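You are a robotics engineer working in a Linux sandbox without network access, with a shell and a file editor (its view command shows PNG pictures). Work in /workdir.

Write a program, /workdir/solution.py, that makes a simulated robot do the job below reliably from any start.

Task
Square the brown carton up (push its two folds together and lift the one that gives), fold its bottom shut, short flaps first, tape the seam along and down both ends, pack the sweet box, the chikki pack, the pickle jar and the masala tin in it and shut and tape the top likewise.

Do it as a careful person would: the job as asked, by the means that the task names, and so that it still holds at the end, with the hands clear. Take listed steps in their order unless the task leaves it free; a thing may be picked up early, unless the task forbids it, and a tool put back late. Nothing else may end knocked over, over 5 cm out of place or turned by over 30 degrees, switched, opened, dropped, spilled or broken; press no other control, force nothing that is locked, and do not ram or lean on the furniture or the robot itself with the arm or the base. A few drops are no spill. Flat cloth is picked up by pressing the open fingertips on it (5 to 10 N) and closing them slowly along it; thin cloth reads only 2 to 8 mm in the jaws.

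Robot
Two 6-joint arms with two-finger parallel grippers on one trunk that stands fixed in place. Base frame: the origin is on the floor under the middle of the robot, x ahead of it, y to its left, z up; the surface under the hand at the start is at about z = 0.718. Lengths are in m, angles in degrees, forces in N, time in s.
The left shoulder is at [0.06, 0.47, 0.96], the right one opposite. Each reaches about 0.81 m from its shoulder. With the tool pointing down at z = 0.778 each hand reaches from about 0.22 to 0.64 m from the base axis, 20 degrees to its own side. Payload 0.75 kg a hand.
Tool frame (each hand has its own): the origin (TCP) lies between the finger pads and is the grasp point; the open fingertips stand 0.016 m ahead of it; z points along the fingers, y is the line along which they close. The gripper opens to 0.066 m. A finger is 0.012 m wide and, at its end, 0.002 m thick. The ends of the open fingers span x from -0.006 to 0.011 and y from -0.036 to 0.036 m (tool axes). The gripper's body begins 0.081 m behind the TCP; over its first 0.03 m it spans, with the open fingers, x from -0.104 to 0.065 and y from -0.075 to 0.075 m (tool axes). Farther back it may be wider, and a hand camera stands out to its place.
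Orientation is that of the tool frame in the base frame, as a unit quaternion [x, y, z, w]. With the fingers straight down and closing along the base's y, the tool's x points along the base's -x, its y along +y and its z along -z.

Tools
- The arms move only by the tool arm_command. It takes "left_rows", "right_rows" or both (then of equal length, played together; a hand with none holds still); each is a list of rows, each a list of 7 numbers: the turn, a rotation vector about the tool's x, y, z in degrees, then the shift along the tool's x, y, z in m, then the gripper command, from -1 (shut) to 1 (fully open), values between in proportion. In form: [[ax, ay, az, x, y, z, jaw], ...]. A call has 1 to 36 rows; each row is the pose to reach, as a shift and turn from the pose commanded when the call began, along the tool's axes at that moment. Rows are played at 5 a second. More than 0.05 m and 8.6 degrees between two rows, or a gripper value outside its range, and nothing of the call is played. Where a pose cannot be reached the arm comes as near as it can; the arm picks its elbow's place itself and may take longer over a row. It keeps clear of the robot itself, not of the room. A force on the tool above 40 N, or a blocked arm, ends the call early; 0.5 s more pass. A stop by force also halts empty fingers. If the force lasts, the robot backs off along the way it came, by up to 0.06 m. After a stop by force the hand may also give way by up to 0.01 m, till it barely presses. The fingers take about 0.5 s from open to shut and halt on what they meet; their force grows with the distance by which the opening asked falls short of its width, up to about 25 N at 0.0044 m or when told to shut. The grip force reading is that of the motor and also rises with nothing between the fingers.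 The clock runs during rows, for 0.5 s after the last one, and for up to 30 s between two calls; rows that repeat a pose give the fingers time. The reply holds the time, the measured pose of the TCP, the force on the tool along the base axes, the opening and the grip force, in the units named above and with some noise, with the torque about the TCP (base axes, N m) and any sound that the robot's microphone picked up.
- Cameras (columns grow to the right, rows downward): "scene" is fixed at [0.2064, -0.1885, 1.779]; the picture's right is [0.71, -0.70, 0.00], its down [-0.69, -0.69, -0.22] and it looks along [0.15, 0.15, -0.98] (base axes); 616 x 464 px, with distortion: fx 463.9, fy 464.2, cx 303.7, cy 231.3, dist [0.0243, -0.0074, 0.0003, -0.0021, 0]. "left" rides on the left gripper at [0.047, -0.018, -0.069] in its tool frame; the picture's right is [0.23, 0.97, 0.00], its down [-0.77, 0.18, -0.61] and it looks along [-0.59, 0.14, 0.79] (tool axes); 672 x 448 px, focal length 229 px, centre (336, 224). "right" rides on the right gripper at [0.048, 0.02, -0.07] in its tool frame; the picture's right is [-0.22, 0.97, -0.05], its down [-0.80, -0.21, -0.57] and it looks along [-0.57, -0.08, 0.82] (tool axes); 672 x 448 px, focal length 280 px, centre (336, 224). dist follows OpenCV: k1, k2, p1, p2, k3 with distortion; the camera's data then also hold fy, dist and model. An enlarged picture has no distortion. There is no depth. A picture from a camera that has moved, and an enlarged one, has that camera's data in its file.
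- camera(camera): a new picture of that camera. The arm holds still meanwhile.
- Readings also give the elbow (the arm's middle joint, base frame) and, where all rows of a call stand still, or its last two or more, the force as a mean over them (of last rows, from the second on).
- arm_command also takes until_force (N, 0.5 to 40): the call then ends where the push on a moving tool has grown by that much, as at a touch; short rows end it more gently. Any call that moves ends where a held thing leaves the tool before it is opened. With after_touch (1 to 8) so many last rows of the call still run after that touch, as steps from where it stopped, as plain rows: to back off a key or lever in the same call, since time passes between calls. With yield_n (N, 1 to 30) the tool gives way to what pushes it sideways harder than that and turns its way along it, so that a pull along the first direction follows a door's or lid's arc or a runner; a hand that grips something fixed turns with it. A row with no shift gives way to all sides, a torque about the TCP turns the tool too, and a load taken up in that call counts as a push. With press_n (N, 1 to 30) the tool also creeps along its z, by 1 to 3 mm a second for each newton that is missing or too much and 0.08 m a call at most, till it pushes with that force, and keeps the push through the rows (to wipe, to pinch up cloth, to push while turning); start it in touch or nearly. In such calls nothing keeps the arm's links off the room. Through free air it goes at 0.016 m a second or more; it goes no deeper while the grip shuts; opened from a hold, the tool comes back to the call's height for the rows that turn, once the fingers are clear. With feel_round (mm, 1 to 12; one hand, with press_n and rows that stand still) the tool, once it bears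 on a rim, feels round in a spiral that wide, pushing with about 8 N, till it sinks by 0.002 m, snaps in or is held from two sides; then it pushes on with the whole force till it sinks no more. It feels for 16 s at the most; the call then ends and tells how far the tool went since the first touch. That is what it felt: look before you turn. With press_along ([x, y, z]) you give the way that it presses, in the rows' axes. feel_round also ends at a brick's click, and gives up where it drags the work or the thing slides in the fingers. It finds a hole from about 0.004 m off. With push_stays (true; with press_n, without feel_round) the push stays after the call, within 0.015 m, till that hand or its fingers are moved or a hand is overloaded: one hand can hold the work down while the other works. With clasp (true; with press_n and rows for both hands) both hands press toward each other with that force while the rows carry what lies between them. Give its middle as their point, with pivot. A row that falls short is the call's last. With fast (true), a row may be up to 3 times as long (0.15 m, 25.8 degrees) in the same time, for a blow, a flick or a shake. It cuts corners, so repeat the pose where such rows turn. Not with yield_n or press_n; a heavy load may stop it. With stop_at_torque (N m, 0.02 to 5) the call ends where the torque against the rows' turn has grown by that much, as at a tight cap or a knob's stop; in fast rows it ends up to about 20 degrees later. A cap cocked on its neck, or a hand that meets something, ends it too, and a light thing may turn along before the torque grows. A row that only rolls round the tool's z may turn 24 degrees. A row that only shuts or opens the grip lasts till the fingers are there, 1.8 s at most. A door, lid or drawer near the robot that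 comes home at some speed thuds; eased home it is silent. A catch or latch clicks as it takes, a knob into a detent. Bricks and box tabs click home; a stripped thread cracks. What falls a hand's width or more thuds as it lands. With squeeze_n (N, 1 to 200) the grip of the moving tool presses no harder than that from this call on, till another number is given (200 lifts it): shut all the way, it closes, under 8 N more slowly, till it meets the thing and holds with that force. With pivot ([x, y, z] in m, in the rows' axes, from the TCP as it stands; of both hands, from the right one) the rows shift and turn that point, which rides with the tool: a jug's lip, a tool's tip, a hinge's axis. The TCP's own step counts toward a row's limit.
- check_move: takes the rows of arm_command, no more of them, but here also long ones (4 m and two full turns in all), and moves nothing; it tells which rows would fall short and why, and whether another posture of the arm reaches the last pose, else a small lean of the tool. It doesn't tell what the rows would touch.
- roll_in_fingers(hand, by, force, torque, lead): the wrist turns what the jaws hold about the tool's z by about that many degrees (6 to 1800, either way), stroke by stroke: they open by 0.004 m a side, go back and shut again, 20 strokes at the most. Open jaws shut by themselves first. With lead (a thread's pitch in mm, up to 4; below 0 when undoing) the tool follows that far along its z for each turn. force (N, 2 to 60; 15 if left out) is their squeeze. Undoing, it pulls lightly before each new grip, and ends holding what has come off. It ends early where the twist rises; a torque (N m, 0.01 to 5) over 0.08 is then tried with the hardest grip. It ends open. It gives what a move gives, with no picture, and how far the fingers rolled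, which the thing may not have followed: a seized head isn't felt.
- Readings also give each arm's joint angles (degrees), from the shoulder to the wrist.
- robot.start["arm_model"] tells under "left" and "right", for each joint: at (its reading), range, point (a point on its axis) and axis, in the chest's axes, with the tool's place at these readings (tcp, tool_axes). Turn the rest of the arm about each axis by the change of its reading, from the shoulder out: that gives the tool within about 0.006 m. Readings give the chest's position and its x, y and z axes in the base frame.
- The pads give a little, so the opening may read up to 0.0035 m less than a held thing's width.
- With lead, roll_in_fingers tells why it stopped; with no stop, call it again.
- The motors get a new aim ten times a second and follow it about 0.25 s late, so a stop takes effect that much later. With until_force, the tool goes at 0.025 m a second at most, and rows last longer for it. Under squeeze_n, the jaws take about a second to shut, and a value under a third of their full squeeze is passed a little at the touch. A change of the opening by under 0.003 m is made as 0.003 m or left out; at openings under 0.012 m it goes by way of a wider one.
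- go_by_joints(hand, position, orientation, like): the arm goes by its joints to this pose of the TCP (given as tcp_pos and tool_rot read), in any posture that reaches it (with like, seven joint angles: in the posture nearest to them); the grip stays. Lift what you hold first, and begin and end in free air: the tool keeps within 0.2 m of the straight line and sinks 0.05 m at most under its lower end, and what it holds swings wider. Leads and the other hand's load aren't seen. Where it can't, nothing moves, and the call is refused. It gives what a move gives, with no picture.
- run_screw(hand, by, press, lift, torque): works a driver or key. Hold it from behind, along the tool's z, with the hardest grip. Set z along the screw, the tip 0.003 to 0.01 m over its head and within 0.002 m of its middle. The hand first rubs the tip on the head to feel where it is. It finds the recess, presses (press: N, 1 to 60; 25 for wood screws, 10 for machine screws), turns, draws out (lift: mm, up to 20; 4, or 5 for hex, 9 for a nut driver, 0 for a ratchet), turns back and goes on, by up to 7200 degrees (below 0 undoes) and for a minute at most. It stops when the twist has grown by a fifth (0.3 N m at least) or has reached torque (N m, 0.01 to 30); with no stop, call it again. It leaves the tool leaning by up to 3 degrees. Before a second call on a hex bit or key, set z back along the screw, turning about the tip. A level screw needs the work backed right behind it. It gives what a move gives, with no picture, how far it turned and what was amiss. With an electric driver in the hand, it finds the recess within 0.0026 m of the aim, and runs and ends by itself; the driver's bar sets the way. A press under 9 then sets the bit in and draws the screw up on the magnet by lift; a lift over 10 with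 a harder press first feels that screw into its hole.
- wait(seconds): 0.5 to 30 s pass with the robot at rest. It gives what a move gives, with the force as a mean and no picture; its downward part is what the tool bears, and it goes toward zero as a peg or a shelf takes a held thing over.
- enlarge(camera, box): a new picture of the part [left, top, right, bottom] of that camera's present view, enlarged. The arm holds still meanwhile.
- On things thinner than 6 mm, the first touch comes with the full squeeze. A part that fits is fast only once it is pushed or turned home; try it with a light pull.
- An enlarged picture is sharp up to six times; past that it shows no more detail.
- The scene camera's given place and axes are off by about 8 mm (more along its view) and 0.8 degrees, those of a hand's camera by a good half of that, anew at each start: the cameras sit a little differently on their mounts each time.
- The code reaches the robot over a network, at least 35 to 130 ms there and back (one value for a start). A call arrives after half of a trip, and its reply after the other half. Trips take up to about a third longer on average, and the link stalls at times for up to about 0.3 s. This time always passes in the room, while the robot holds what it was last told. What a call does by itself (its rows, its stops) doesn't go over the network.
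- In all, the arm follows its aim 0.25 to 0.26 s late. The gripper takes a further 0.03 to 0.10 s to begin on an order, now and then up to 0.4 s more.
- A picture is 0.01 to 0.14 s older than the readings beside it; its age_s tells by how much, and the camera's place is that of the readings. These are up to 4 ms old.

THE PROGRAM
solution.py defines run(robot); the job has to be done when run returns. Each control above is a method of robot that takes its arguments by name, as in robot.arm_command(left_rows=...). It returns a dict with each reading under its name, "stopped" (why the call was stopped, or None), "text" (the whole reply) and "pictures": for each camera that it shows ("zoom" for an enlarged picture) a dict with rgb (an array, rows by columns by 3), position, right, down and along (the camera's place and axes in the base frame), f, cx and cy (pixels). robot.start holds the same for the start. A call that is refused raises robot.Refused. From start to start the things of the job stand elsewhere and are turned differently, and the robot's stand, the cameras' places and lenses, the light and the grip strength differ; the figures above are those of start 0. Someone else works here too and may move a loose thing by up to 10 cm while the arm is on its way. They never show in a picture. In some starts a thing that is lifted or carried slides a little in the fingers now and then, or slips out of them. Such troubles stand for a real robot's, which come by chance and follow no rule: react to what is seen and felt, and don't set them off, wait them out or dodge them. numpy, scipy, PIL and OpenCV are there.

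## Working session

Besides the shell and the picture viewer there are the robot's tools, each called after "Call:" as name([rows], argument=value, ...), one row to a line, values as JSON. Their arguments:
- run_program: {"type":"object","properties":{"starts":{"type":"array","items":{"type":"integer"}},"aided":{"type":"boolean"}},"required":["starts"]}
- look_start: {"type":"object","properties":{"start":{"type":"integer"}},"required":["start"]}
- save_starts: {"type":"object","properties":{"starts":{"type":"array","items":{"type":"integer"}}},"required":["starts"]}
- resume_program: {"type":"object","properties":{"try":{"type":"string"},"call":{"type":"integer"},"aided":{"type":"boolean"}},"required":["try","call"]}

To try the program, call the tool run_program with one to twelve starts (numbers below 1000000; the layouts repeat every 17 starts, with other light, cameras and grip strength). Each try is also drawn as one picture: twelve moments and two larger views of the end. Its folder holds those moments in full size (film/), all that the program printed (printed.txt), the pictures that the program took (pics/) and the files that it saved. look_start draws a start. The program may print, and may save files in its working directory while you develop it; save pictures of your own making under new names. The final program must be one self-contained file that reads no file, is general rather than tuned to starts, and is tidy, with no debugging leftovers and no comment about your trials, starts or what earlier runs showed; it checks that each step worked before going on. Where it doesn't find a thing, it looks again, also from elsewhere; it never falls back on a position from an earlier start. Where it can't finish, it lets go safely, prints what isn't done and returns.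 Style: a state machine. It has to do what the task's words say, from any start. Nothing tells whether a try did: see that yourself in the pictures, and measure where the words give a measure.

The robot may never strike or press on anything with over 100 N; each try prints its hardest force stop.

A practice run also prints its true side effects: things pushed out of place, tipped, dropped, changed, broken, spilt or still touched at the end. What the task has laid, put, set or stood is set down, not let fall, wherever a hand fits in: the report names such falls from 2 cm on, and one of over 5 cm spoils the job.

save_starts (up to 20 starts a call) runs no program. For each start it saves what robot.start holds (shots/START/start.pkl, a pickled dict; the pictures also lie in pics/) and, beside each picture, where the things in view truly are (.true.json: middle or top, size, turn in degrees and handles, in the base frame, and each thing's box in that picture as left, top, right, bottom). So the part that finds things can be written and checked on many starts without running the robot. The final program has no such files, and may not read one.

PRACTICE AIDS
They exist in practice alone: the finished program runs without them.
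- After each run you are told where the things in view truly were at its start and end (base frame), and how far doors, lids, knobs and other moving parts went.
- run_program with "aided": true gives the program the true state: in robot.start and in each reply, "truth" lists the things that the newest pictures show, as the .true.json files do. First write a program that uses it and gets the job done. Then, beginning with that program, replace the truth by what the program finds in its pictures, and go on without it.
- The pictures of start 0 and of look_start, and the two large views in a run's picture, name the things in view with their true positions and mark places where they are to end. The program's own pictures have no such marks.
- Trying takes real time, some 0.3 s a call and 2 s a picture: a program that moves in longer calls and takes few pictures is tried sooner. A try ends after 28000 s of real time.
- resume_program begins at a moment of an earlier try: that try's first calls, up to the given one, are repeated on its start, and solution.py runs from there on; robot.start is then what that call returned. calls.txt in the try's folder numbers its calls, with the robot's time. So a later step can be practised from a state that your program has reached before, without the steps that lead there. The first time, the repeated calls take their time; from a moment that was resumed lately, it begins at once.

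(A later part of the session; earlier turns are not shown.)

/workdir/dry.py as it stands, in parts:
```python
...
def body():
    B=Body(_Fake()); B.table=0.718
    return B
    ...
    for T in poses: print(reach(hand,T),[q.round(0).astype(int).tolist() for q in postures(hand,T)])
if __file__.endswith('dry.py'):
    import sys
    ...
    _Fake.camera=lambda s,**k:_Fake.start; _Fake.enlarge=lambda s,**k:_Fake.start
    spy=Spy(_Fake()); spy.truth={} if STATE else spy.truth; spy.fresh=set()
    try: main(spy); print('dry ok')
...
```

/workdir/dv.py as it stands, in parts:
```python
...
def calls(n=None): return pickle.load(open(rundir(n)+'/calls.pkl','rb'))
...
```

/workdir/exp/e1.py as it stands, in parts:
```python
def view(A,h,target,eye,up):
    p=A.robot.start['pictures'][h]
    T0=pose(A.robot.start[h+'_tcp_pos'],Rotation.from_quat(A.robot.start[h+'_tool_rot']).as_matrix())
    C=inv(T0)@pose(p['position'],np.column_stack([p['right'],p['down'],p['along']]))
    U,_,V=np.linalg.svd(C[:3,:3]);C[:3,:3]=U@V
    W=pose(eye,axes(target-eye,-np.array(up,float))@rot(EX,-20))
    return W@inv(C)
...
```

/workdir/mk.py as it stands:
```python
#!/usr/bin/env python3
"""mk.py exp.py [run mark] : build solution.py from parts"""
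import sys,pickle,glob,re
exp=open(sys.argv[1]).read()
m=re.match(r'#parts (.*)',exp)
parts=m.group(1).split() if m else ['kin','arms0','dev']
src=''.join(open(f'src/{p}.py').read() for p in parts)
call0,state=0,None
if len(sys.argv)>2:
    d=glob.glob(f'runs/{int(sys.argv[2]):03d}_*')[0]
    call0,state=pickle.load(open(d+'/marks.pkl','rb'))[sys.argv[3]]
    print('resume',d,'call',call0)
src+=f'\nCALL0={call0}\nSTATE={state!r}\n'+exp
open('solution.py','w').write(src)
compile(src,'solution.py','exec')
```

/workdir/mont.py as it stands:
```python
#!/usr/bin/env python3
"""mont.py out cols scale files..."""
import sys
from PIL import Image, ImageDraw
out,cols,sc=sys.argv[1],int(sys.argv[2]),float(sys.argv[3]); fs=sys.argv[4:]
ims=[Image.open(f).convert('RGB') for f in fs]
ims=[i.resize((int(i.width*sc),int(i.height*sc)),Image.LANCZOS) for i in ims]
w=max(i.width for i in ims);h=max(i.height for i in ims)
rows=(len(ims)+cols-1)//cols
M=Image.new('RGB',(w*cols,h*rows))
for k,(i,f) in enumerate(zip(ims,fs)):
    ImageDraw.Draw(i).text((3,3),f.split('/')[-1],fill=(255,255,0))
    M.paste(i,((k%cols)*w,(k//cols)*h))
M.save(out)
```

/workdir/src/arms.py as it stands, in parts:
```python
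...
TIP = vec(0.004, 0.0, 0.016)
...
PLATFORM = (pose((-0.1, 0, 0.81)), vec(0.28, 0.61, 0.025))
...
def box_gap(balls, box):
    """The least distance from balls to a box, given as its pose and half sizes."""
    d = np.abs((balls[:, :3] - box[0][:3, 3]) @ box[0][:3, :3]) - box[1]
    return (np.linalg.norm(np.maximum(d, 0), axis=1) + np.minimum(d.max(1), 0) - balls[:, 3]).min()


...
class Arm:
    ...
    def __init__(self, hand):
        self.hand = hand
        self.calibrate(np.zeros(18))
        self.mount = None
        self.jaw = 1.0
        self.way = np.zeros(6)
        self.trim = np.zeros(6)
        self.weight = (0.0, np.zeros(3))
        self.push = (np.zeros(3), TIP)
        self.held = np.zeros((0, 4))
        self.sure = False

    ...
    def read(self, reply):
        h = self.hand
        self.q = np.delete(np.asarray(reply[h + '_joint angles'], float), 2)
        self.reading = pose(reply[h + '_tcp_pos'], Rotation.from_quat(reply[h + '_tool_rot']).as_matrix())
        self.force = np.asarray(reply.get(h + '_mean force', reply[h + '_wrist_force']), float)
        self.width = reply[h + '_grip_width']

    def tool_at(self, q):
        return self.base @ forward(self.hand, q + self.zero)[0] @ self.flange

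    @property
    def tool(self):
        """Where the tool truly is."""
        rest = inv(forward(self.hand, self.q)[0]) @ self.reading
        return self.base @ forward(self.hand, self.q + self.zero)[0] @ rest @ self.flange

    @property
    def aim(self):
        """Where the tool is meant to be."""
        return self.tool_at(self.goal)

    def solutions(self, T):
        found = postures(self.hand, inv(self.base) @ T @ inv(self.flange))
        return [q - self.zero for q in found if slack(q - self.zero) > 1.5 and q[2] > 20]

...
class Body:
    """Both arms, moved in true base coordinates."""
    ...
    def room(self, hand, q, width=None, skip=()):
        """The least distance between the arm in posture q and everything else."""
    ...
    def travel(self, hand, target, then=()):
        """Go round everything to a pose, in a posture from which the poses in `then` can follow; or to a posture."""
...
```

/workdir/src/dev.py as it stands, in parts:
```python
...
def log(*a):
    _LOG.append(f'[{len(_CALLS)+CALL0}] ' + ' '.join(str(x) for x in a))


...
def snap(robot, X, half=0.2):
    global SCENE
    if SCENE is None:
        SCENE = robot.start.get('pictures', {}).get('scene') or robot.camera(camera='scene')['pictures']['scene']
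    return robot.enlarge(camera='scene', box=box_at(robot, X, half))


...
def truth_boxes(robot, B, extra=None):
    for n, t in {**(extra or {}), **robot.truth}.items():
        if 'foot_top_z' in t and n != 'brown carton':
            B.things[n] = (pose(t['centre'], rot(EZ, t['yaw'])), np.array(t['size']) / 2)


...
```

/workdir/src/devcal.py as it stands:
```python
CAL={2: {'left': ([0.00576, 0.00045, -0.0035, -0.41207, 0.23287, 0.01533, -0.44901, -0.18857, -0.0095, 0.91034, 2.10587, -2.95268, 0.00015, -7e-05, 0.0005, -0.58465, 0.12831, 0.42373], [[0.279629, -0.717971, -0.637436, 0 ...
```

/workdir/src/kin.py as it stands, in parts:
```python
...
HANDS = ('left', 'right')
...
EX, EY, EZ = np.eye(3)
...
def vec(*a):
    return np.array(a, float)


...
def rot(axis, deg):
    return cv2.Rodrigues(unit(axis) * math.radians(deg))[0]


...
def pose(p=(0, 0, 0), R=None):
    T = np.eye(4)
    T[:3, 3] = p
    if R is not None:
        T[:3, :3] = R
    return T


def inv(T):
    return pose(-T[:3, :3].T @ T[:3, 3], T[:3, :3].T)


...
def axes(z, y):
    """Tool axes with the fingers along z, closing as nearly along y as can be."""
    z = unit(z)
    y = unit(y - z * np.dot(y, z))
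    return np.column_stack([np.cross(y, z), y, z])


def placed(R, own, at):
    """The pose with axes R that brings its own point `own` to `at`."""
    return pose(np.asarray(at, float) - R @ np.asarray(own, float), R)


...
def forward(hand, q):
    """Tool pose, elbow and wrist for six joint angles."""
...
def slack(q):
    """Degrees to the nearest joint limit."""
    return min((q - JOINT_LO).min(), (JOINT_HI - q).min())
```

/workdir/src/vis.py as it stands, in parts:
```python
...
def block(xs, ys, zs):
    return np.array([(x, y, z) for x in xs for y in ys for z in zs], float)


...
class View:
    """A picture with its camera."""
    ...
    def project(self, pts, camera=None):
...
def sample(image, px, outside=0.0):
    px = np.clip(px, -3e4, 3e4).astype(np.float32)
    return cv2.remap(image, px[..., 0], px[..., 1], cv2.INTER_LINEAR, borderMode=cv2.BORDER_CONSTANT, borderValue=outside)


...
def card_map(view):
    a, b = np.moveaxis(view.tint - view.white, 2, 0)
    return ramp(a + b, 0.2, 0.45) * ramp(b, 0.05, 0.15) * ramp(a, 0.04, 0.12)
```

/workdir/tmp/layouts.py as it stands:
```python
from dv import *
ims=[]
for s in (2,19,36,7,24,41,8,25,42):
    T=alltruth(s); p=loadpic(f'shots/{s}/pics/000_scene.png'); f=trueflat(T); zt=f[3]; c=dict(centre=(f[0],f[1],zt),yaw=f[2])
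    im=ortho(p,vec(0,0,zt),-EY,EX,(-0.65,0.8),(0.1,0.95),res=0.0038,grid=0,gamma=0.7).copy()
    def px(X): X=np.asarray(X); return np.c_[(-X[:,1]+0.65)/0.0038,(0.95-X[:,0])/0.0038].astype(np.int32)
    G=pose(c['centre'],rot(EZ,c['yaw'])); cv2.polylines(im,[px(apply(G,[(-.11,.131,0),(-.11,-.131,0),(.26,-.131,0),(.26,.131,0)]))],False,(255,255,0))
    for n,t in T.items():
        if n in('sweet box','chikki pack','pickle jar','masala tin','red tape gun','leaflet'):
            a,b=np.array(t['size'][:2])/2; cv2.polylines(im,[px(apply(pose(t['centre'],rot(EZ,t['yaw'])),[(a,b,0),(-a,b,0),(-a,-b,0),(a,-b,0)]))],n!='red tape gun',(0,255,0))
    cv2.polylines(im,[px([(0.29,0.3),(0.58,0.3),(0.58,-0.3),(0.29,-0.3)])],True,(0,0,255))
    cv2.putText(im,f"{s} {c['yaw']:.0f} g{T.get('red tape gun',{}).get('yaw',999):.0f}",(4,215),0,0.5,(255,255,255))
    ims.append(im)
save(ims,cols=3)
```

View /workdir/tmp/a.png

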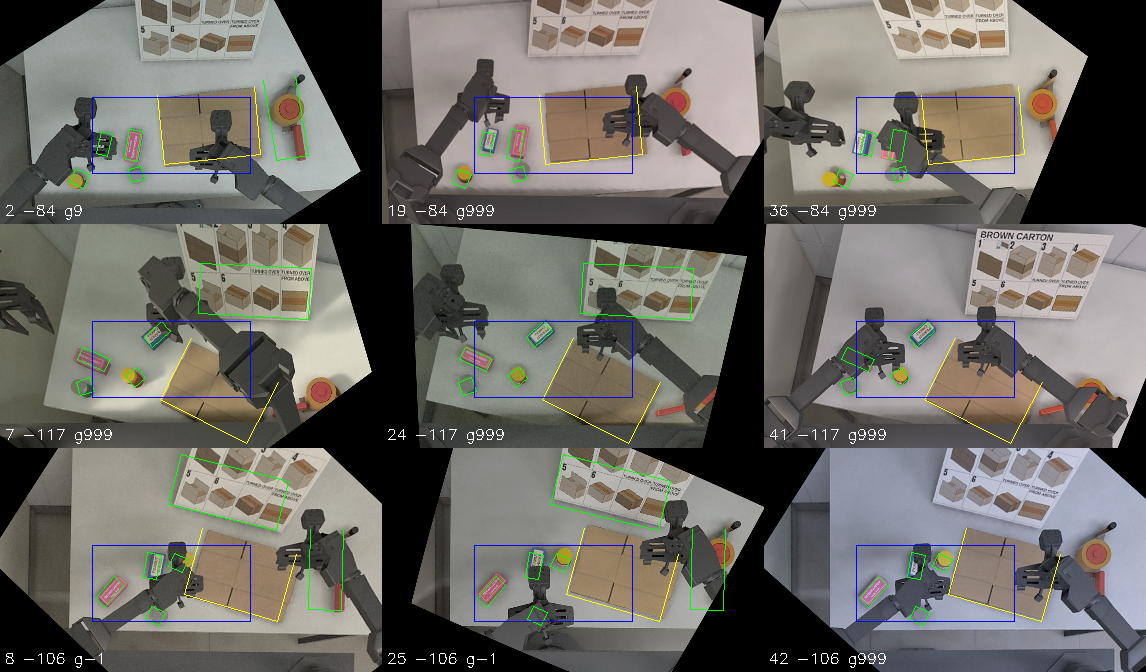

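```bash
cd /workdir; python3 - <<'E'
import pickle
s=pickle.load(open('shots/2/start.pkl','rb'))
print({k:(type(v).__name__) for k,v in s.items()})
print({k:v for k,v in s['pictures']['scene'].items() if k!='rgb'})
print({k:v for k,v in s['pictures']['left'].items() if k!='rgb'})
C=pickle.load(open('runs/060_start2/calls.pkl','rb'))
for n in ('camera','enlarge','wait'):
    r=[c for c in C if c[0]==n][0][2]; print(n,list(r.keys()),r['pictures'],r['text'][:200])
import glob
for f in sorted(glob.glob('shots/*/start.pkl'))[:23]:
    s=pickle.load(open(f,'rb')); p=s['pictures']
    print(f[6:-10],[round(x,2) for x in p['scene']['position']],[(p[c]['rgb'].shape[:2],round(p[c]['f']),'dist' in p[c]) for c in ('scene','left','right')],s['left_tcp_pos'],s['right_tcp_pos'])
E
```

```text
{'stopped': 'NoneType', 'text': 'str', 'time_s': 'float', 'left_tcp_pos': 'list', 'left_tool_rot': 'list', 'left_wrist_force': 'list', 'left_ft_torque': 'list', 'left_grip_width': 'float', 'left_grasp_force': 'float', 'left_joint angles': 'list', 'left_elbow': 'list', 'right_tcp_pos': 'list', 'right_tool_rot': 'list', 'right_wrist_force': 'list', 'right_ft_torque': 'list', 'right_grip_width': 'float', 'right_grasp_force': 'float', 'right_joint angles': 'list', 'right_elbow': 'list', 'chest position': 'list', 'chest axes': 'list', 'pictures': 'dict', 'arm_model': 'dict'}
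{'position': array([0.2713, 0.0194, 1.8178]), 'right': array([ 0.5286, -0.8489,  0.    ]), 'down': array([-0.8419, -0.5242, -0.1284]), 'along': array([ 0.109 ,  0.0679, -0.9917]), 'f': 479.6, 'cx': 311.7, 'cy': 225.4, 'fy': 479.5, 'dist': array([ 0.0684, -0.0199,  0.0006,  0.0004,  0.    ]), 'model': 'radial', 'age_s': 0.124}
{'position': array([0.3028, 0.1995, 1.0605]), 'right': array([-0.2821,  0.9576, -0.0588]), 'down': array([0.7241, 0.2527, 0.6417]), 'along': array([ 0.6293,  0.1384, -0.7646]), 'f': 247.7, 'cx': 336.0, 'cy': 224.0, 'age_s': 0.126}
camera ['stopped', 'text', 'taken', 'truth', 'pictures'] {'right': {'position': array([ 0.3562, -0.1145,  0.9857]), 'right': array([ 0.7876, -0.5102, -0.3456]), 'down': array([-0.6157, -0.6274, -0.4767]), 'along': array([ 0.0265,  0.5883, -0.8082]), 'f': 231.9, 'cx': 336.0, 'cy': 224.0, 'age_s': 0.109}} taken
enlarge ['stopped', 'text', '2.40 times; it has an f, cx and cy of its own', 'truth', 'pictures'] {'zoom': {'position': array([0.2713, 0.0194, 1.8178]), 'right': array([ 0.5286, -0.8489,  0.    ]), 'down': array([-0.8419, -0.5242, -0.1284]), 'along': array([ 0.109 ,  0.0679, -0.9917]), 'f': 1152.2, 'cx': 233.9, 'cy': 190.2, 'age_s': 0.093}} 2.40 times; it has an f, cx and cy of its own
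wait ['stopped', 'text', 'time_s', 'left_tcp_pos', 'left_tool_rot', 'left_wrist_force', 'left_mean force', 'left_ft_torque', 'left_grip_width', 'left_grasp_force', 'left_joint angles', 'left_elbow', 'right_tcp_pos', 'right_tool_rot', 'right_wrist_force', 'right_mean force', 'right_ft_torque', 'right_grip_width', 'right_grasp_force', 'right_joint angles', 'right_elbow', 'chest position', 'chest axes', 'truth', 'pictures'] {} time_s: 829.8
left_tcp_pos: [0.355, 0.0299, 0.826]
left_tool_rot: [-0.505, 0.683, -0.296, -0.437]
left_wrist_force: [1.3, 2.0, 5.5]
left_mean force: [1.13, 1.47, 5.37]
left_ft_torque: [-0.32, 0.22, -0
0 [np.float64(0.21), np.float64(-0.19), np.float64(1.78)] [((464, 616), 464, True), ((448, 672), 229, False), ((448, 672), 280, False)] [0.3911, 0.1473, 0.9696] [0.2741, -0.0946, 1.0584]
1 [np.float64(0.06), np.float64(-0.01), np.float64(1.74)] [((464, 616), 517, True), ((448, 672), 268, False), ((448, 672), 257, False)] [0.3349, 0.1173, 1.0282] [0.372, -0.1912, 1.0032]
10 [np.float64(0.22), np.float64(0.14), np.float64(1.98)] [((464, 616), 436, True), ((448, 672), 261, False), ((448, 672), 272, False)] [0.2586, 0.6471, 0.9813] [0.335, -0.1157, 1.0335]
11 [np.float64(0.16), np.float64(0.28), np.float64(1.73)] [((464, 616), 431, True), ((448, 672), 235, False), ((448, 672), 235, False)] [0.4146, 0.2831, 0.9744] [0.2867, -0.0465, 1.0599]
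12 [np.float64(0.11), np.float64(-0.2), np.float64(1.78)] [((464, 616), 476, True), ((448, 672), 275, False), ((448, 672), 255, False)] [0.3155, 0.1612, 1.0756] [0.3677, -0.2009, 1.0407]
13 [np.float64(0.27), np.float64(0.01), np.float64(1.79)] [((464, 616), 509, True), ((448, 672), 227, False), ((448, 672), 244, False)] [0.3926, 0.3088, 1.0055] [0.2852, -0.0504, 1.0556]
14 [np.float64(0.22), np.float64(0.1), np.float64(1.74)] [((464, 616), 447, True), ((448, 672), 238, False), ((448, 672), 271, False)] [0.2849, 0.0554, 1.0431] [0.4474, -0.3863, 1.003]
15 [np.float64(0.05), np.float64(0.01), np.float64(1.77)] [((464, 616), 508, True), ((448, 672), 287, False), ((448, 672), 270, False)] [0.3453, 0.0769, 0.988] [0.3724, -0.2628, 1.0697]
16 [np.float64(0.27), np.float64(0.12), np.float64(1.77)] [((464, 616), 430, True), ((448, 672), 247, False), ((448, 672), 272, False)] [0.3314, 0.126, 1.0341] [0.3332, -0.1196, 0.9967]
19 [np.float64(-0.05), np.float64(0.24), np.float64(2.08)] [((464, 616), 562, True), ((448, 672), 235, False), ((448, 672), 281, False)] [0.3889, 0.2679, 0.9698] [0.3267, -0.1369, 1.0238]
2 [np.float64(0.27), np.float64(0.02), np.float64(1.82)] [((464, 616), 480, True), ((448, 672), 248, False), ((448, 672), 232, False)] [0.357, 0.2181, 0.9927] [0.3342, -0.1167, 0.9991]
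24 [np.float64(0.08), np.float64(-0.01), np.float64(1.79)] [((464, 616), 592, True), ((448, 672), 229, False), ((448, 672), 277, False)] [0.408, 0.2325, 1.0144] [0.3929, -0.1408, 0.9585]
25 [np.float64(0.26), np.float64(0.04), np.float64(1.8)] [((464, 616), 611, True), ((448, 672), 248, False), ((448, 672), 257, False)] [0.285, 0.0546, 1.0478] [0.4552, -0.2889, 0.9774]
3 [np.float64(0.22), np.float64(0.26), np.float64(1.74)] [((464, 616), 478, True), ((448, 672), 275, False), ((448, 672), 247, False)] [0.286, 0.051, 1.0529] [0.4307, -0.3661, 1.0431]
36 [np.float64(0.23), np.float64(-0.32), np.float64(1.74)] [((464, 616), 495, True), ((448, 672), 233, False), ((448, 672), 261, False)] [0.3701, 0.1943, 0.9823] [0.3467, -0.0712, 0.9922]
4 [np.float64(0.23), np.float64(0.09), np.float64(1.78)] [((464, 616), 394, True), ((448, 672), 265, False), ((448, 672), 227, False)] [0.3273, 0.1363, 1.0112] [0.3212, -0.1491, 1.0441]
41 [np.float64(-0.0), np.float64(0.07), np.float64(2.12)] [((464, 616), 617, True), ((448, 672), 254, False), ((448, 672), 286, False)] [0.309, 0.1739, 1.0542] [0.3336, -0.1171, 1.0192]
42 [np.float64(0.12), np.float64(0.21), np.float64(2.1)] [((464, 616), 623, True), ((448, 672), 234, False), ((448, 672), 238, False)] [0.341, 0.0974, 1.0094] [0.35, -0.2283, 1.0611]
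5 [np.float64(0.22), np.float64(-0.2), np.float64(1.69)] [((464, 616), 478, True), ((448, 672), 231, False), ((448, 672), 227, False)] [0.3276, 0.1347, 0.9911] [0.4225, -0.2538, 0.9969]
6 [np.float64(0.06), np.float64(-0.13), np.float64(1.76)] [((464, 616), 502, True), ((448, 672), 227, False), ((448, 672), 235, False)] [0.3533, 0.0281, 0.9768] [0.3229, -0.3216, 1.0489]
7 [np.float64(-0.04), np.float64(-0.4), np.float64(1.65)] [((464, 616), 486, True), ((448, 672), 253, False), ((448, 672), 283, False)] [0.367, 0.2013, 1.0332] [0.3815, -0.1696, 0.9684]
8 [np.float64(0.09), np.float64(0.25), np.float64(2.08)] [((464, 616), 623, True), ((448, 672), 271, False), ((448, 672), 238, False)] [0.3479, 0.0654, 0.9831] [0.4176, -0.2916, 1.0208]
9 [np.float64(0.09), np.float64(-0.03), np.float64(1.79)] [((464, 616), 528, True), ((448, 672), 243, False), ((448, 672), 248, False)] [0.3405, 0.0988, 1.026] [0.4286, -0.2688, 0.9738]
```

```bash
cd /workdir && ls runs/060_start2/pics | head -20 | tr '\n' ' '; ls runs/061_start2/pics; du -sh runs; df -h . | tail -1; python3 - <<'E'
import pickle
C=pickle.load(open('runs/061_start2/calls.pkl','rb'))
print([(c[0],list(c[2]['pictures'])) for c in C]); print(C[0][2]['text'][-420:])
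E
head -3 runs/061_start2/calls.txt | cut -c1-200; tail -2 runs/061_start2/calls.txt | cut -c1-200
```

```text
470_right.json 470_right.png 484_right.json 484_right.png 485_left.json 485_left.png 496_right.json 496_right.png 497_left.json 497_left.png 513_right.json 513_right.png 514_left.json 514_left.png 531_scene.json 531_scene.png 532_zoom.json 532_zoom.png 536_left.json
536_left.png
364M	runs
/dev/vda        252G  1.9G   80G   3% /
[('arm_command', []), ('camera', ['left'])]
, 0.394]
right_wrist_force: [11.9, 2.1, 2.0]
right_ft_torque: [-0.01, -0.09, -0.24]
right_grip_width: 0.0226
right_grasp_force: 24.9
right_joint angles: [-5.1, -28.2, 0.0, 112.1, 39.9, 69.9, -91.0]
right_elbow: [-0.029, -0.4618, 1.2533]
left joints allow a turn about the tool's z of: [140.0, -200.0]
chest position: [-0.0001, 0.0001, 0.9599]
chest axes: [[1.0, 0.0, -0.0001], [0.0, 1.0, 0.0001], [0.0001, -0.0001, 1.0]]
1 0.8 s go_by_joints
2 2.9 s arm_command
3 4.5 s arm_command
466 919.9 s arm_command
467 920.0 s camera
```

```bash
cd /workdir && mkdir -p old && cp -r src old/src1 && python3 - <<'E'
a=open('src/arms.py').read()
a=a.replace("""        self.mount = None
""","""        self.bracket = self.mount = np.eye(4)
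""")
a=a.replace('''    @property
    def tool(self):
        """Where the tool truly is."""
        rest = inv(forward(self.hand, self.q)[0]) @ self.reading
        return self.base @ forward(self.hand, self.q + self.zero)[0] @ rest @ self.flange
''','''    def truly(self, q, reading):
        return self.base @ forward(self.hand, q + self.zero)[0] @ inv(forward(self.hand, q)[0]) @ reading @ self.flange

    @property
    def tool(self):
        """Where the tool truly is."""
        return self.truly(self.q, self.reading)
''')
open('src/arms.py','w').write(a)
E
cat > src/eyes.py <<'E'


# ---------------------------------------------------------------- looking

REST = vec(-10, -10, 85, 0, 100, 0)
CELL = 0.004
FLOOR_PLAN = np.stack(np.meshgrid(np.arange(0.1, 1.0, CELL), np.arange(-0.9, 0.8, CELL), indexing='ij'), -1)


def plan_of(view, image, z, outside=0.0):
    """A picture laid out on the floor plan, for things at the height z."""
    pts = np.dstack([FLOOR_PLAN, np.full(FLOOR_PLAN.shape[:2], z)])
    return sample(image, view.project(pts), outside)


def finger_parts(width):
    """Each finger's wedge and root, in the tool's axes."""
    tip = block((-0.00107, 0.0093), (0, 0.0005), (0.016,))
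    middle = block((-0.0165, 0.0204), (0.004, 0.0211), (-0.034,))
    root = block((-0.028, 0.028), (0.007, 0.0265), (-0.057, -0.07))
    return [(np.vstack([middle, end]) + (0, width / 2, 0)) * (1, s, 1) for end in (tip, root) for s in (1, -1)]


class Eyes:
    def __init__(self, body):
        self.body = body
        self.fix = np.eye(4)
        pictures = body.robot.start['pictures']
        self.whole = View(pictures['scene'])
        for h in HANDS:
            body[h].bracket = body[h].mount = inv(body[h].reading) @ View(pictures[h]).given

    def viewpoints(self, hand, target, near, far, count=60):
        """Free postures from which the hand's camera sees the target."""
        arm, rng, found = self.body[hand], np.random.default_rng(1), []
        for _ in range(2500):
            away = rot(EZ, rng.uniform(-180, 180)) @ rot(EY, rng.uniform(0, 55)) @ EZ
            R = axes(-away, rot(EZ, rng.uniform(-180, 180)) @ EX) @ rot(EY, 20)
            found += [q for q in arm.solutions(placed(R, arm.mount[:3, 3], target + away * rng.uniform(near, far)))
                      if slack(q) > 10 and 30 < q[2] < 135 and abs(q[4]) > 15 and abs(q[3]) < 100 and self.body.room(hand, q) > 0.04]
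            if len(found) >= count:
                break
        return found
E
cat > exp/s1.py <<'E'
#parts kin vis arms eyes dev
def main(robot):
    B=Body(robot); E=Eyes(B)
    B.things={'low':(pose((0.5,0,0.75)),vec(0.5,1,0.05)),'far':(pose((0.82,0,0.85)),vec(0.2,0.7,0.15))}
    for h in sorted(HANDS,key=lambda h:-abs(B[h].tool[1,3])): B.travel(h,REST)
    v=View(robot.camera(camera='scene')['pictures']['scene'])
    for X in ((0.45,0.2,0.72),(0.42,-0.3,0.72),(0.75,-0.1,0.72)): snap(robot,X,0.28)
    v.white=np.median(plan_of(v,v.tint,0.72)[50:125,100:300].reshape(-1,2),0)
    card=plan_of(v,card_map(v),0.72); best=(-1e9,)
    g=(np.indices((131,131)).transpose(1,2,0)-65)*CELL
    for yaw in range(-180,0,3):
        d=(np.abs(g@rot(EZ,yaw)[:2,:2])-(0.187,0.131)).max(2)
        s=cv2.filter2D(card,-1,np.where(d<0,1.0,-1.0*(d<0.02)).astype(np.float32),borderType=cv2.BORDER_CONSTANT)
        best=max(best,(s.max(),yaw,*FLOOR_PLAN.reshape(-1,2)[s.argmax()]))
    log(best); o=vec(*best[2:],0.72); W=vec(1.5,1.5,1,1,1,0.5)
    for h in HANDS:
        Q=E.viewpoints(h,o,0.26,0.45,80); log(len(Q)); pick=[min(Q,key=lambda q:np.abs(q-REST).sum())]
        while len(pick)<13: pick.append(max(Q,key=lambda q:min(np.linalg.norm((q-p)*W) for p in pick)))
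        for part in (pick[:8],pick[8:]):
            while part:
                q=part.pop(int(np.argmin([np.abs(p-B[h].goal).max() for p in part])))
                B.travel(h,q); robot.camera(camera=h); log('cal',h)
        B.travel(h,REST)
    B.things={}; truth_boxes(robot,B); B.table=robot.truth['sweet box']['foot_top_z'][0]
    B.things.setdefault('leaflet',(pose((0.82,-0.2,0.85)),vec(0.2,0.3,0.15)))
    for n in ('sweet box','chikki pack','pickle jar','masala tin'):
        t=robot.truth[n]
        yaws=[t['yaw'],t['yaw']+180] if 'box' in n or 'pack' in n else [0,180]
        opts=[(abs(q[5]),i,q) for i,a in enumerate(yaws) for q in B['left'].solutions(placed(rot(EZ,a)@axes(-EZ,EY),TIP,(*t['centre'][:2],B.table+0.11))) if q[4]>0]
        q=min(opts)[2] if opts else min(E.viewpoints('left',vec(*t['centre']),0.16,0.25,20),key=lambda q:np.abs(q-B['left'].goal).sum())
        B.travel('left',q); robot.camera(camera='left'); log('good',n)
    B.travel('left',REST)
    if 'red tape gun' not in robot.truth:
        B.travel('right',E.viewpoints('right',vec(0.4,-0.6,0.72),0.3,0.4,5)[0]); robot.camera(camera='right'); log('search')
    Q=E.viewpoints('right',vec(*robot.truth['red tape gun']['centre']),0.2,0.3,20); Q.sort(key=lambda q:np.abs(q-REST).sum())
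    for q in (Q[0],Q[5]): B.travel('right',q); robot.camera(camera='right'); log('gun')
    pickle.dump(robot.truth,open('truth.pkl','wb'))
E
./mk.py exp/s1.py; cat > dry2.py <<'E'
#!/usr/bin/env python3
"""dry run with the truth of start 2"""
import sys; src=open('/workdir/dry.py').read()
src=src.replace("if __file__.endswith('dry.py'):","if 1:").replace("spy.fresh=set()","spy.fresh=set(); exec(open('src/devcal.py').read()); spy.truth=CAL[2]['truth']")
exec(src)
E
time python3 dry2.py v | tail -12
```

```text
Traceback (most recent call last):
  File "<string>", line 32, in <module>
  File "<string>", line 930, in main
  File "<string>", line 625, in travel
  File "<string>", line 703, in __getattr__
AttributeError: '_Fake' object has no attribute 'go_by_joints'

[]

real	0m0.367s
user	0m0.491s
sys	0m0.063s
```

Call:
run_program(starts=[7,13], aided=true)

```text
start 7: the program ran to its end; ended at 154 s after 77 calls; force stops 0; side effects: none; picture: runs/063_start7/film.png
truly, at the start (base frame, m): brown carton middle [0.349, -0.116, 0.714], turned -117.0 degrees; sweet box middle [0.434, 0.293, 0.729], turned -114.0 degrees; brown carton inside top [0.305, -0.093, 0.791], turned -117.0 degrees; chikki pack middle [0.531, 0.052, 0.727], turned 132.0 degrees; pickle jar middle [0.368, 0.134, 0.74], turned -144.0 degrees; masala tin middle [0.331, 0.326, 0.734], turned -161.0 degrees; brown carton left top flap middle [0.446, -0.125, 0.72], turned to 0.0 degrees (shut 90.0, open 0.0); brown carton front top flap middle [0.433, -0.158, 0.714], turned to 0.0 degrees (shut 90.0, open 0.0); brown carton left wall middle [0.365, -0.085, 0.72], turned to 2.0 degrees (shut 90.0, open 0.0); brown carton back top flap middle [0.365, -0.292, 0.723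], turned to 0.0 degrees (shut 90.0, open 0.0); brown carton back wall middle [0.281, -0.249, 0.723], turned to 178.0 degrees (shut 90.0, open 0.0); brown carton left bottom flap middle [0.285, -0.044, 0.72], turned to 0.0 degrees (shut 90.0, open 0.0); brown carton front bottom flap middle [0.266, -0.073, 0.714], turned to 0.0 degrees (shut 90.0, open 0.0); brown carton back bottom flap middle [0.198, -0.207, 0.723], turned to 0.0 degrees (shut 90.0, open 0.0); leaflet middle [0.694, -0.318, 0.845], turned -93.0 degrees
truly, at the end (base frame, m): sweet box middle [0.434, 0.293, 0.729], turned -114.0 degrees; brown carton inside top [0.305, -0.093, 0.791], turned -117.0 degrees; chikki pack middle [0.531, 0.052, 0.727], turned 132.0 degrees; pickle jar middle [0.368, 0.134, 0.74], turned -144.0 degrees; masala tin middle [0.331, 0.326, 0.734], turned -161.0 degrees; red tape gun middle [0.283, -0.528, 0.741], turned -77.0 degrees; brown carton right top flap middle [0.346, -0.322, 0.717], turned to -0.0 degrees (shut 90.0, open 0.0); brown carton back top flap middle [0.365, -0.292, 0.723], turned to 0.0 degrees (shut 90.0, open 0.0); brown carton right wall middle [0.265, -0.281, 0.717], turned to 2.0 degrees (shut 90.0, open 0.0); brown carton back wall middle [0.281, -0.249, 0.723], turned to 178.0 degrees (shut 90.0, open 0.0); brown carton back bottom flap middle [0.198, -0.207, 0.723], turned to 0.0 degrees (shut 90.0, open 0.0); brown carton front top flap middle [0.433, -0.158, 0.714], turned to 0.0 degrees (shut 90.0, open 0.0); leaflet middle [0.694, -0.318, 0.845], turned -93.0 degrees; brown carton left top flap middle [0.446, -0.125, 0.72], turned to 0.0 degrees (shut 90.0, open 0.0)
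truly, parts that move: brown carton left top flap turns from 90 (shut) to 0 (open) degrees: 0 at the start, 0 to 0 on the way, 0 at the end; brown carton front top flap turns from 90 (shut) to 0 (open) degrees: 0 at the start, 0 to 0 on the way, 0 at the end; brown carton left wall turns from 90 (shut) to 0 (open) degrees: 2 at the start, 2 to 2 on the way, 2 at the end; brown carton back top flap turns from 90 (shut) to 0 (open) degrees: 0 at the start, 0 to 0 on the way, 0 at the end; brown carton back wall turns from 90 (shut) to 0 (open) degrees: 178 at the start, 178 to 178 on the way, 178 at the end; brown carton left bottom flap turns from 90 (shut) to 0 (open) degrees: 0 at the start, 0 to 0 on the way, 0 at the end; brown carton front bottom flap turns from 90 (shut) to 0 (open) degrees: 0 at the start, 0 to 0 on the way, 0 at the end; brown carton back bottom flap turns from 90 (shut) to 0 (open) degrees: 0 at the start, 0 to 0 on the way, 0 at the end

start 13: the program ran to its end; ended at 161 s after 79 calls; force stops 0; side effects: none; picture: runs/063_start13/film.png
truly, at the start (base frame, m): brown carton middle [0.452, -0.009, 0.727], turned -82.0 degrees; sweet box middle [0.499, 0.338, 0.744], turned 19.0 degrees; brown carton inside top [0.403, -0.016, 0.804], turned -82.0 degrees; chikki pack middle [0.317, 0.323, 0.74], turned 97.0 degrees; pickle jar middle [0.397, 0.206, 0.752], turned -170.0 degrees; masala tin middle [0.298, 0.195, 0.749], turned -173.0 degrees; brown carton left bottom flap middle [0.358, 0.013, 0.734], turned to 0.0 degrees (shut 90.0, open 0.0); brown carton front bottom flap middle [0.359, -0.022, 0.727], turned to 0.0 degrees (shut 90.0, open 0.0); brown carton back bottom flap middle [0.38, -0.17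, 0.736], turned to 0.0 degrees (shut 90.0, open 0.0); brown carton left wall middle [0.447, 0.026, 0.734], turned to 2.0 degrees (shut 90.0, open 0.0); brown carton back wall middle [0.473, -0.157, 0.736], turned to 178.0 degrees (shut 90.0, open 0.0); brown carton left top flap middle [0.536, 0.039, 0.734], turned to 0.0 degrees (shut 90.0, open 0.0); brown carton front top flap middle [0.545, 0.004, 0.727], turned to 0.0 degrees (shut 90.0, open 0.0); brown carton back top flap middle [0.566, -0.144, 0.736], turned to 0.0 degrees (shut 90.0, open 0.0)
truly, at the end (base frame, m): brown carton middle [0.452, -0.009, 0.727], turned -82.0 degrees; sweet box middle [0.499, 0.338, 0.744], turned 19.0 degrees; brown carton inside top [0.403, -0.016, 0.804], turned -82.0 degrees; chikki pack middle [0.317, 0.323, 0.74], turned 97.0 degrees; pickle jar middle [0.397, 0.206, 0.752], turned -170.0 degrees; masala tin middle [0.298, 0.195, 0.749], turned -173.0 degrees; red tape gun middle [0.492, -0.376, 0.754], turned 27.0 degrees; brown carton right wall middle [0.478, -0.192, 0.73], turned to 2.0 degrees (shut 90.0, open 0.0); brown carton right top flap middle [0.567, -0.179, 0.73], turned to -0.0 degrees (shut 90.0, open 0.0); brown carton right bottom flap middle [0.389, -0.205, 0.73], turned to -0.0 degrees (shut 90.0, open 0.0); brown carton back wall middle [0.473, -0.157, 0.736], turned to 178.0 degrees (shut 90.0, open 0.0); brown carton back top flap middle [0.566, -0.144, 0.736], turned to 0.0 degrees (shut 90.0, open 0.0); brown carton back bottom flap middle [0.38, -0.17, 0.736], turned to 0.0 degrees (shut 90.0, open 0.0)
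truly, parts that move: brown carton left bottom flap turns from 90 (shut) to 0 (open) degrees: 0 at the start, 0 to 0 on the way, 0 at the end; brown carton front bottom flap turns from 90 (shut) to 0 (open) degrees: 0 at the start, 0 to 0 on the way, 0 at the end; brown carton back bottom flap turns from 90 (shut) to 0 (open) degrees: 0 at the start, 0 to 0 on the way, 0 at the end; brown carton left wall turns from 90 (shut) to 0 (open) degrees: 2 at the start, 2 to 2 on the way, 2 at the end; brown carton back wall turns from 90 (shut) to 0 (open) degrees: 178 at the start, 178 to 178 on the way, 178 at the end; brown carton left top flap turns from 90 (shut) to 0 (open) degrees: 0 at the start, 0 to 0 on the way, 0 at the end; brown carton front top flap turns from 90 (shut) to 0 (open) degrees: 0 at the start, 0 to 0 on the way, 0 at the end; brown carton back top flap turns from 90 (shut) to 0 (open) degrees: 0 at the start, 0 to 0 on the way, 0 at the end
```

```bash
cd /workdir; cat runs/063_start7/log.txt | grep -v cal | tr '\n' ';' | cut -c1-500; ./mont.py tmp/a.png 7 0.4 $(ls runs/063_start7/pics/*.png | grep -v /000_ | sed '10,17d')
```

```text
[8] (np.float32(5154.8594), -114, np.float64(0.30400000000000016), np.float64(-0.1879999999999994));[8] 80;[36] 80;[66] good sweet box;[68] good chikki pack;[70] good pickle jar;[72] good masala tin;[75] gun;[77] gun;
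```

View /workdir/tmp/a.png

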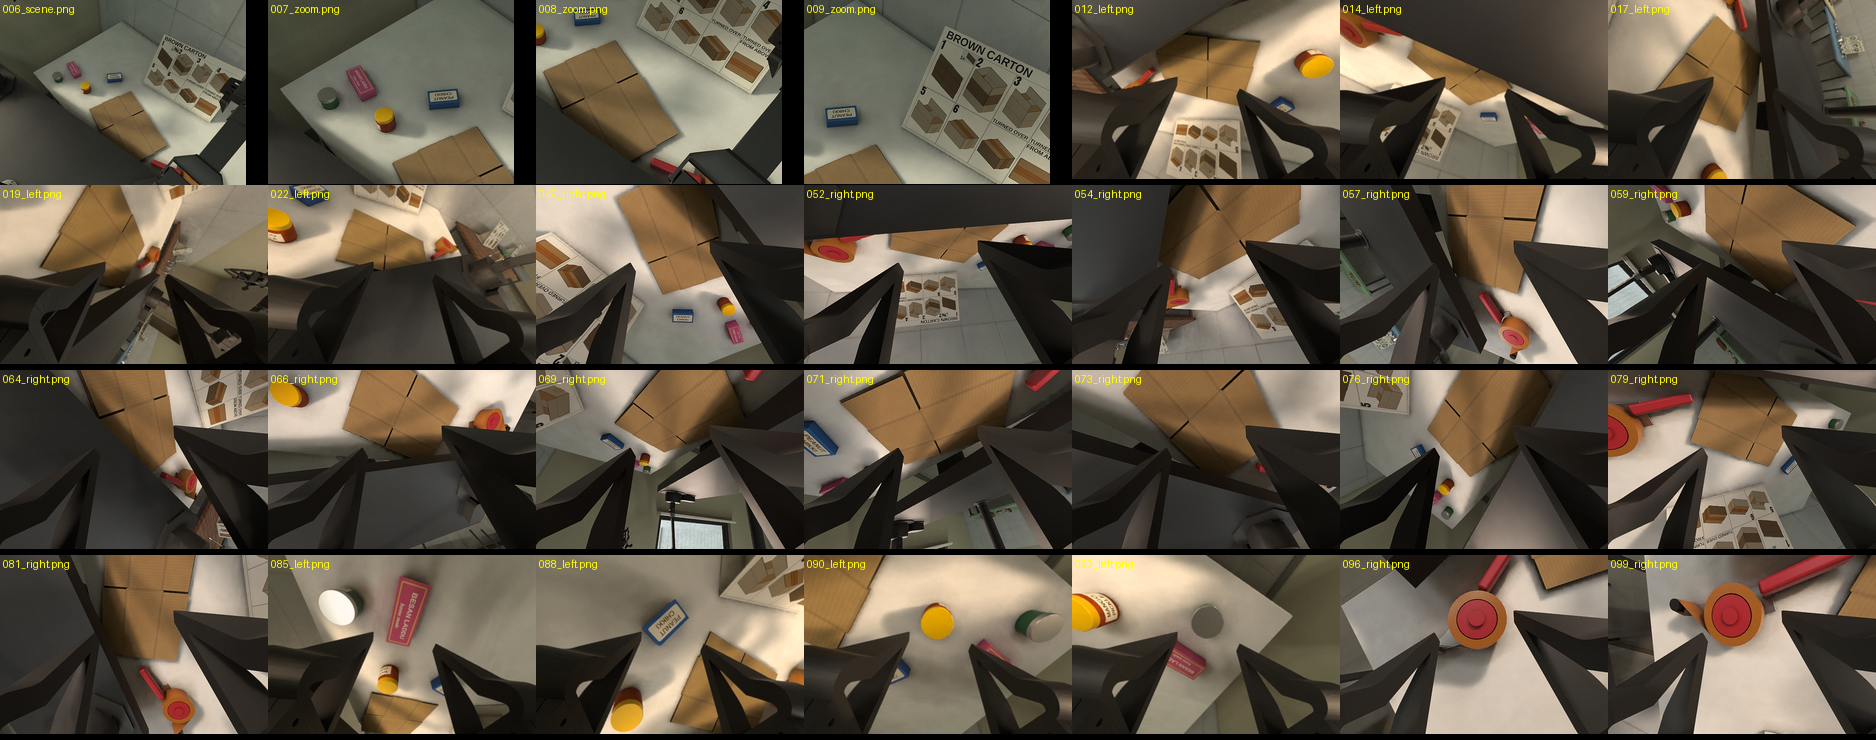

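```bash
cd /workdir && python3 - <<'E'
a=open('src/eyes.py').read()
a=a.replace("""            found += [q for q in arm.solutions(placed(R, arm.mount[:3, 3], target + away * rng.uniform(near, far)))
""","""            eye = target + away * rng.uniform(near, far)
            if box_gap(np.c_[np.linspace(target, eye, 12), np.zeros(12)], PLATFORM) < 0.06:
                continue
            found += [q for q in arm.solutions(placed(R, arm.mount[:3, 3], eye))
""")
open('src/eyes.py','w').write(a)
E
./mk.py exp/s1.py
```

```text
(no output)
```

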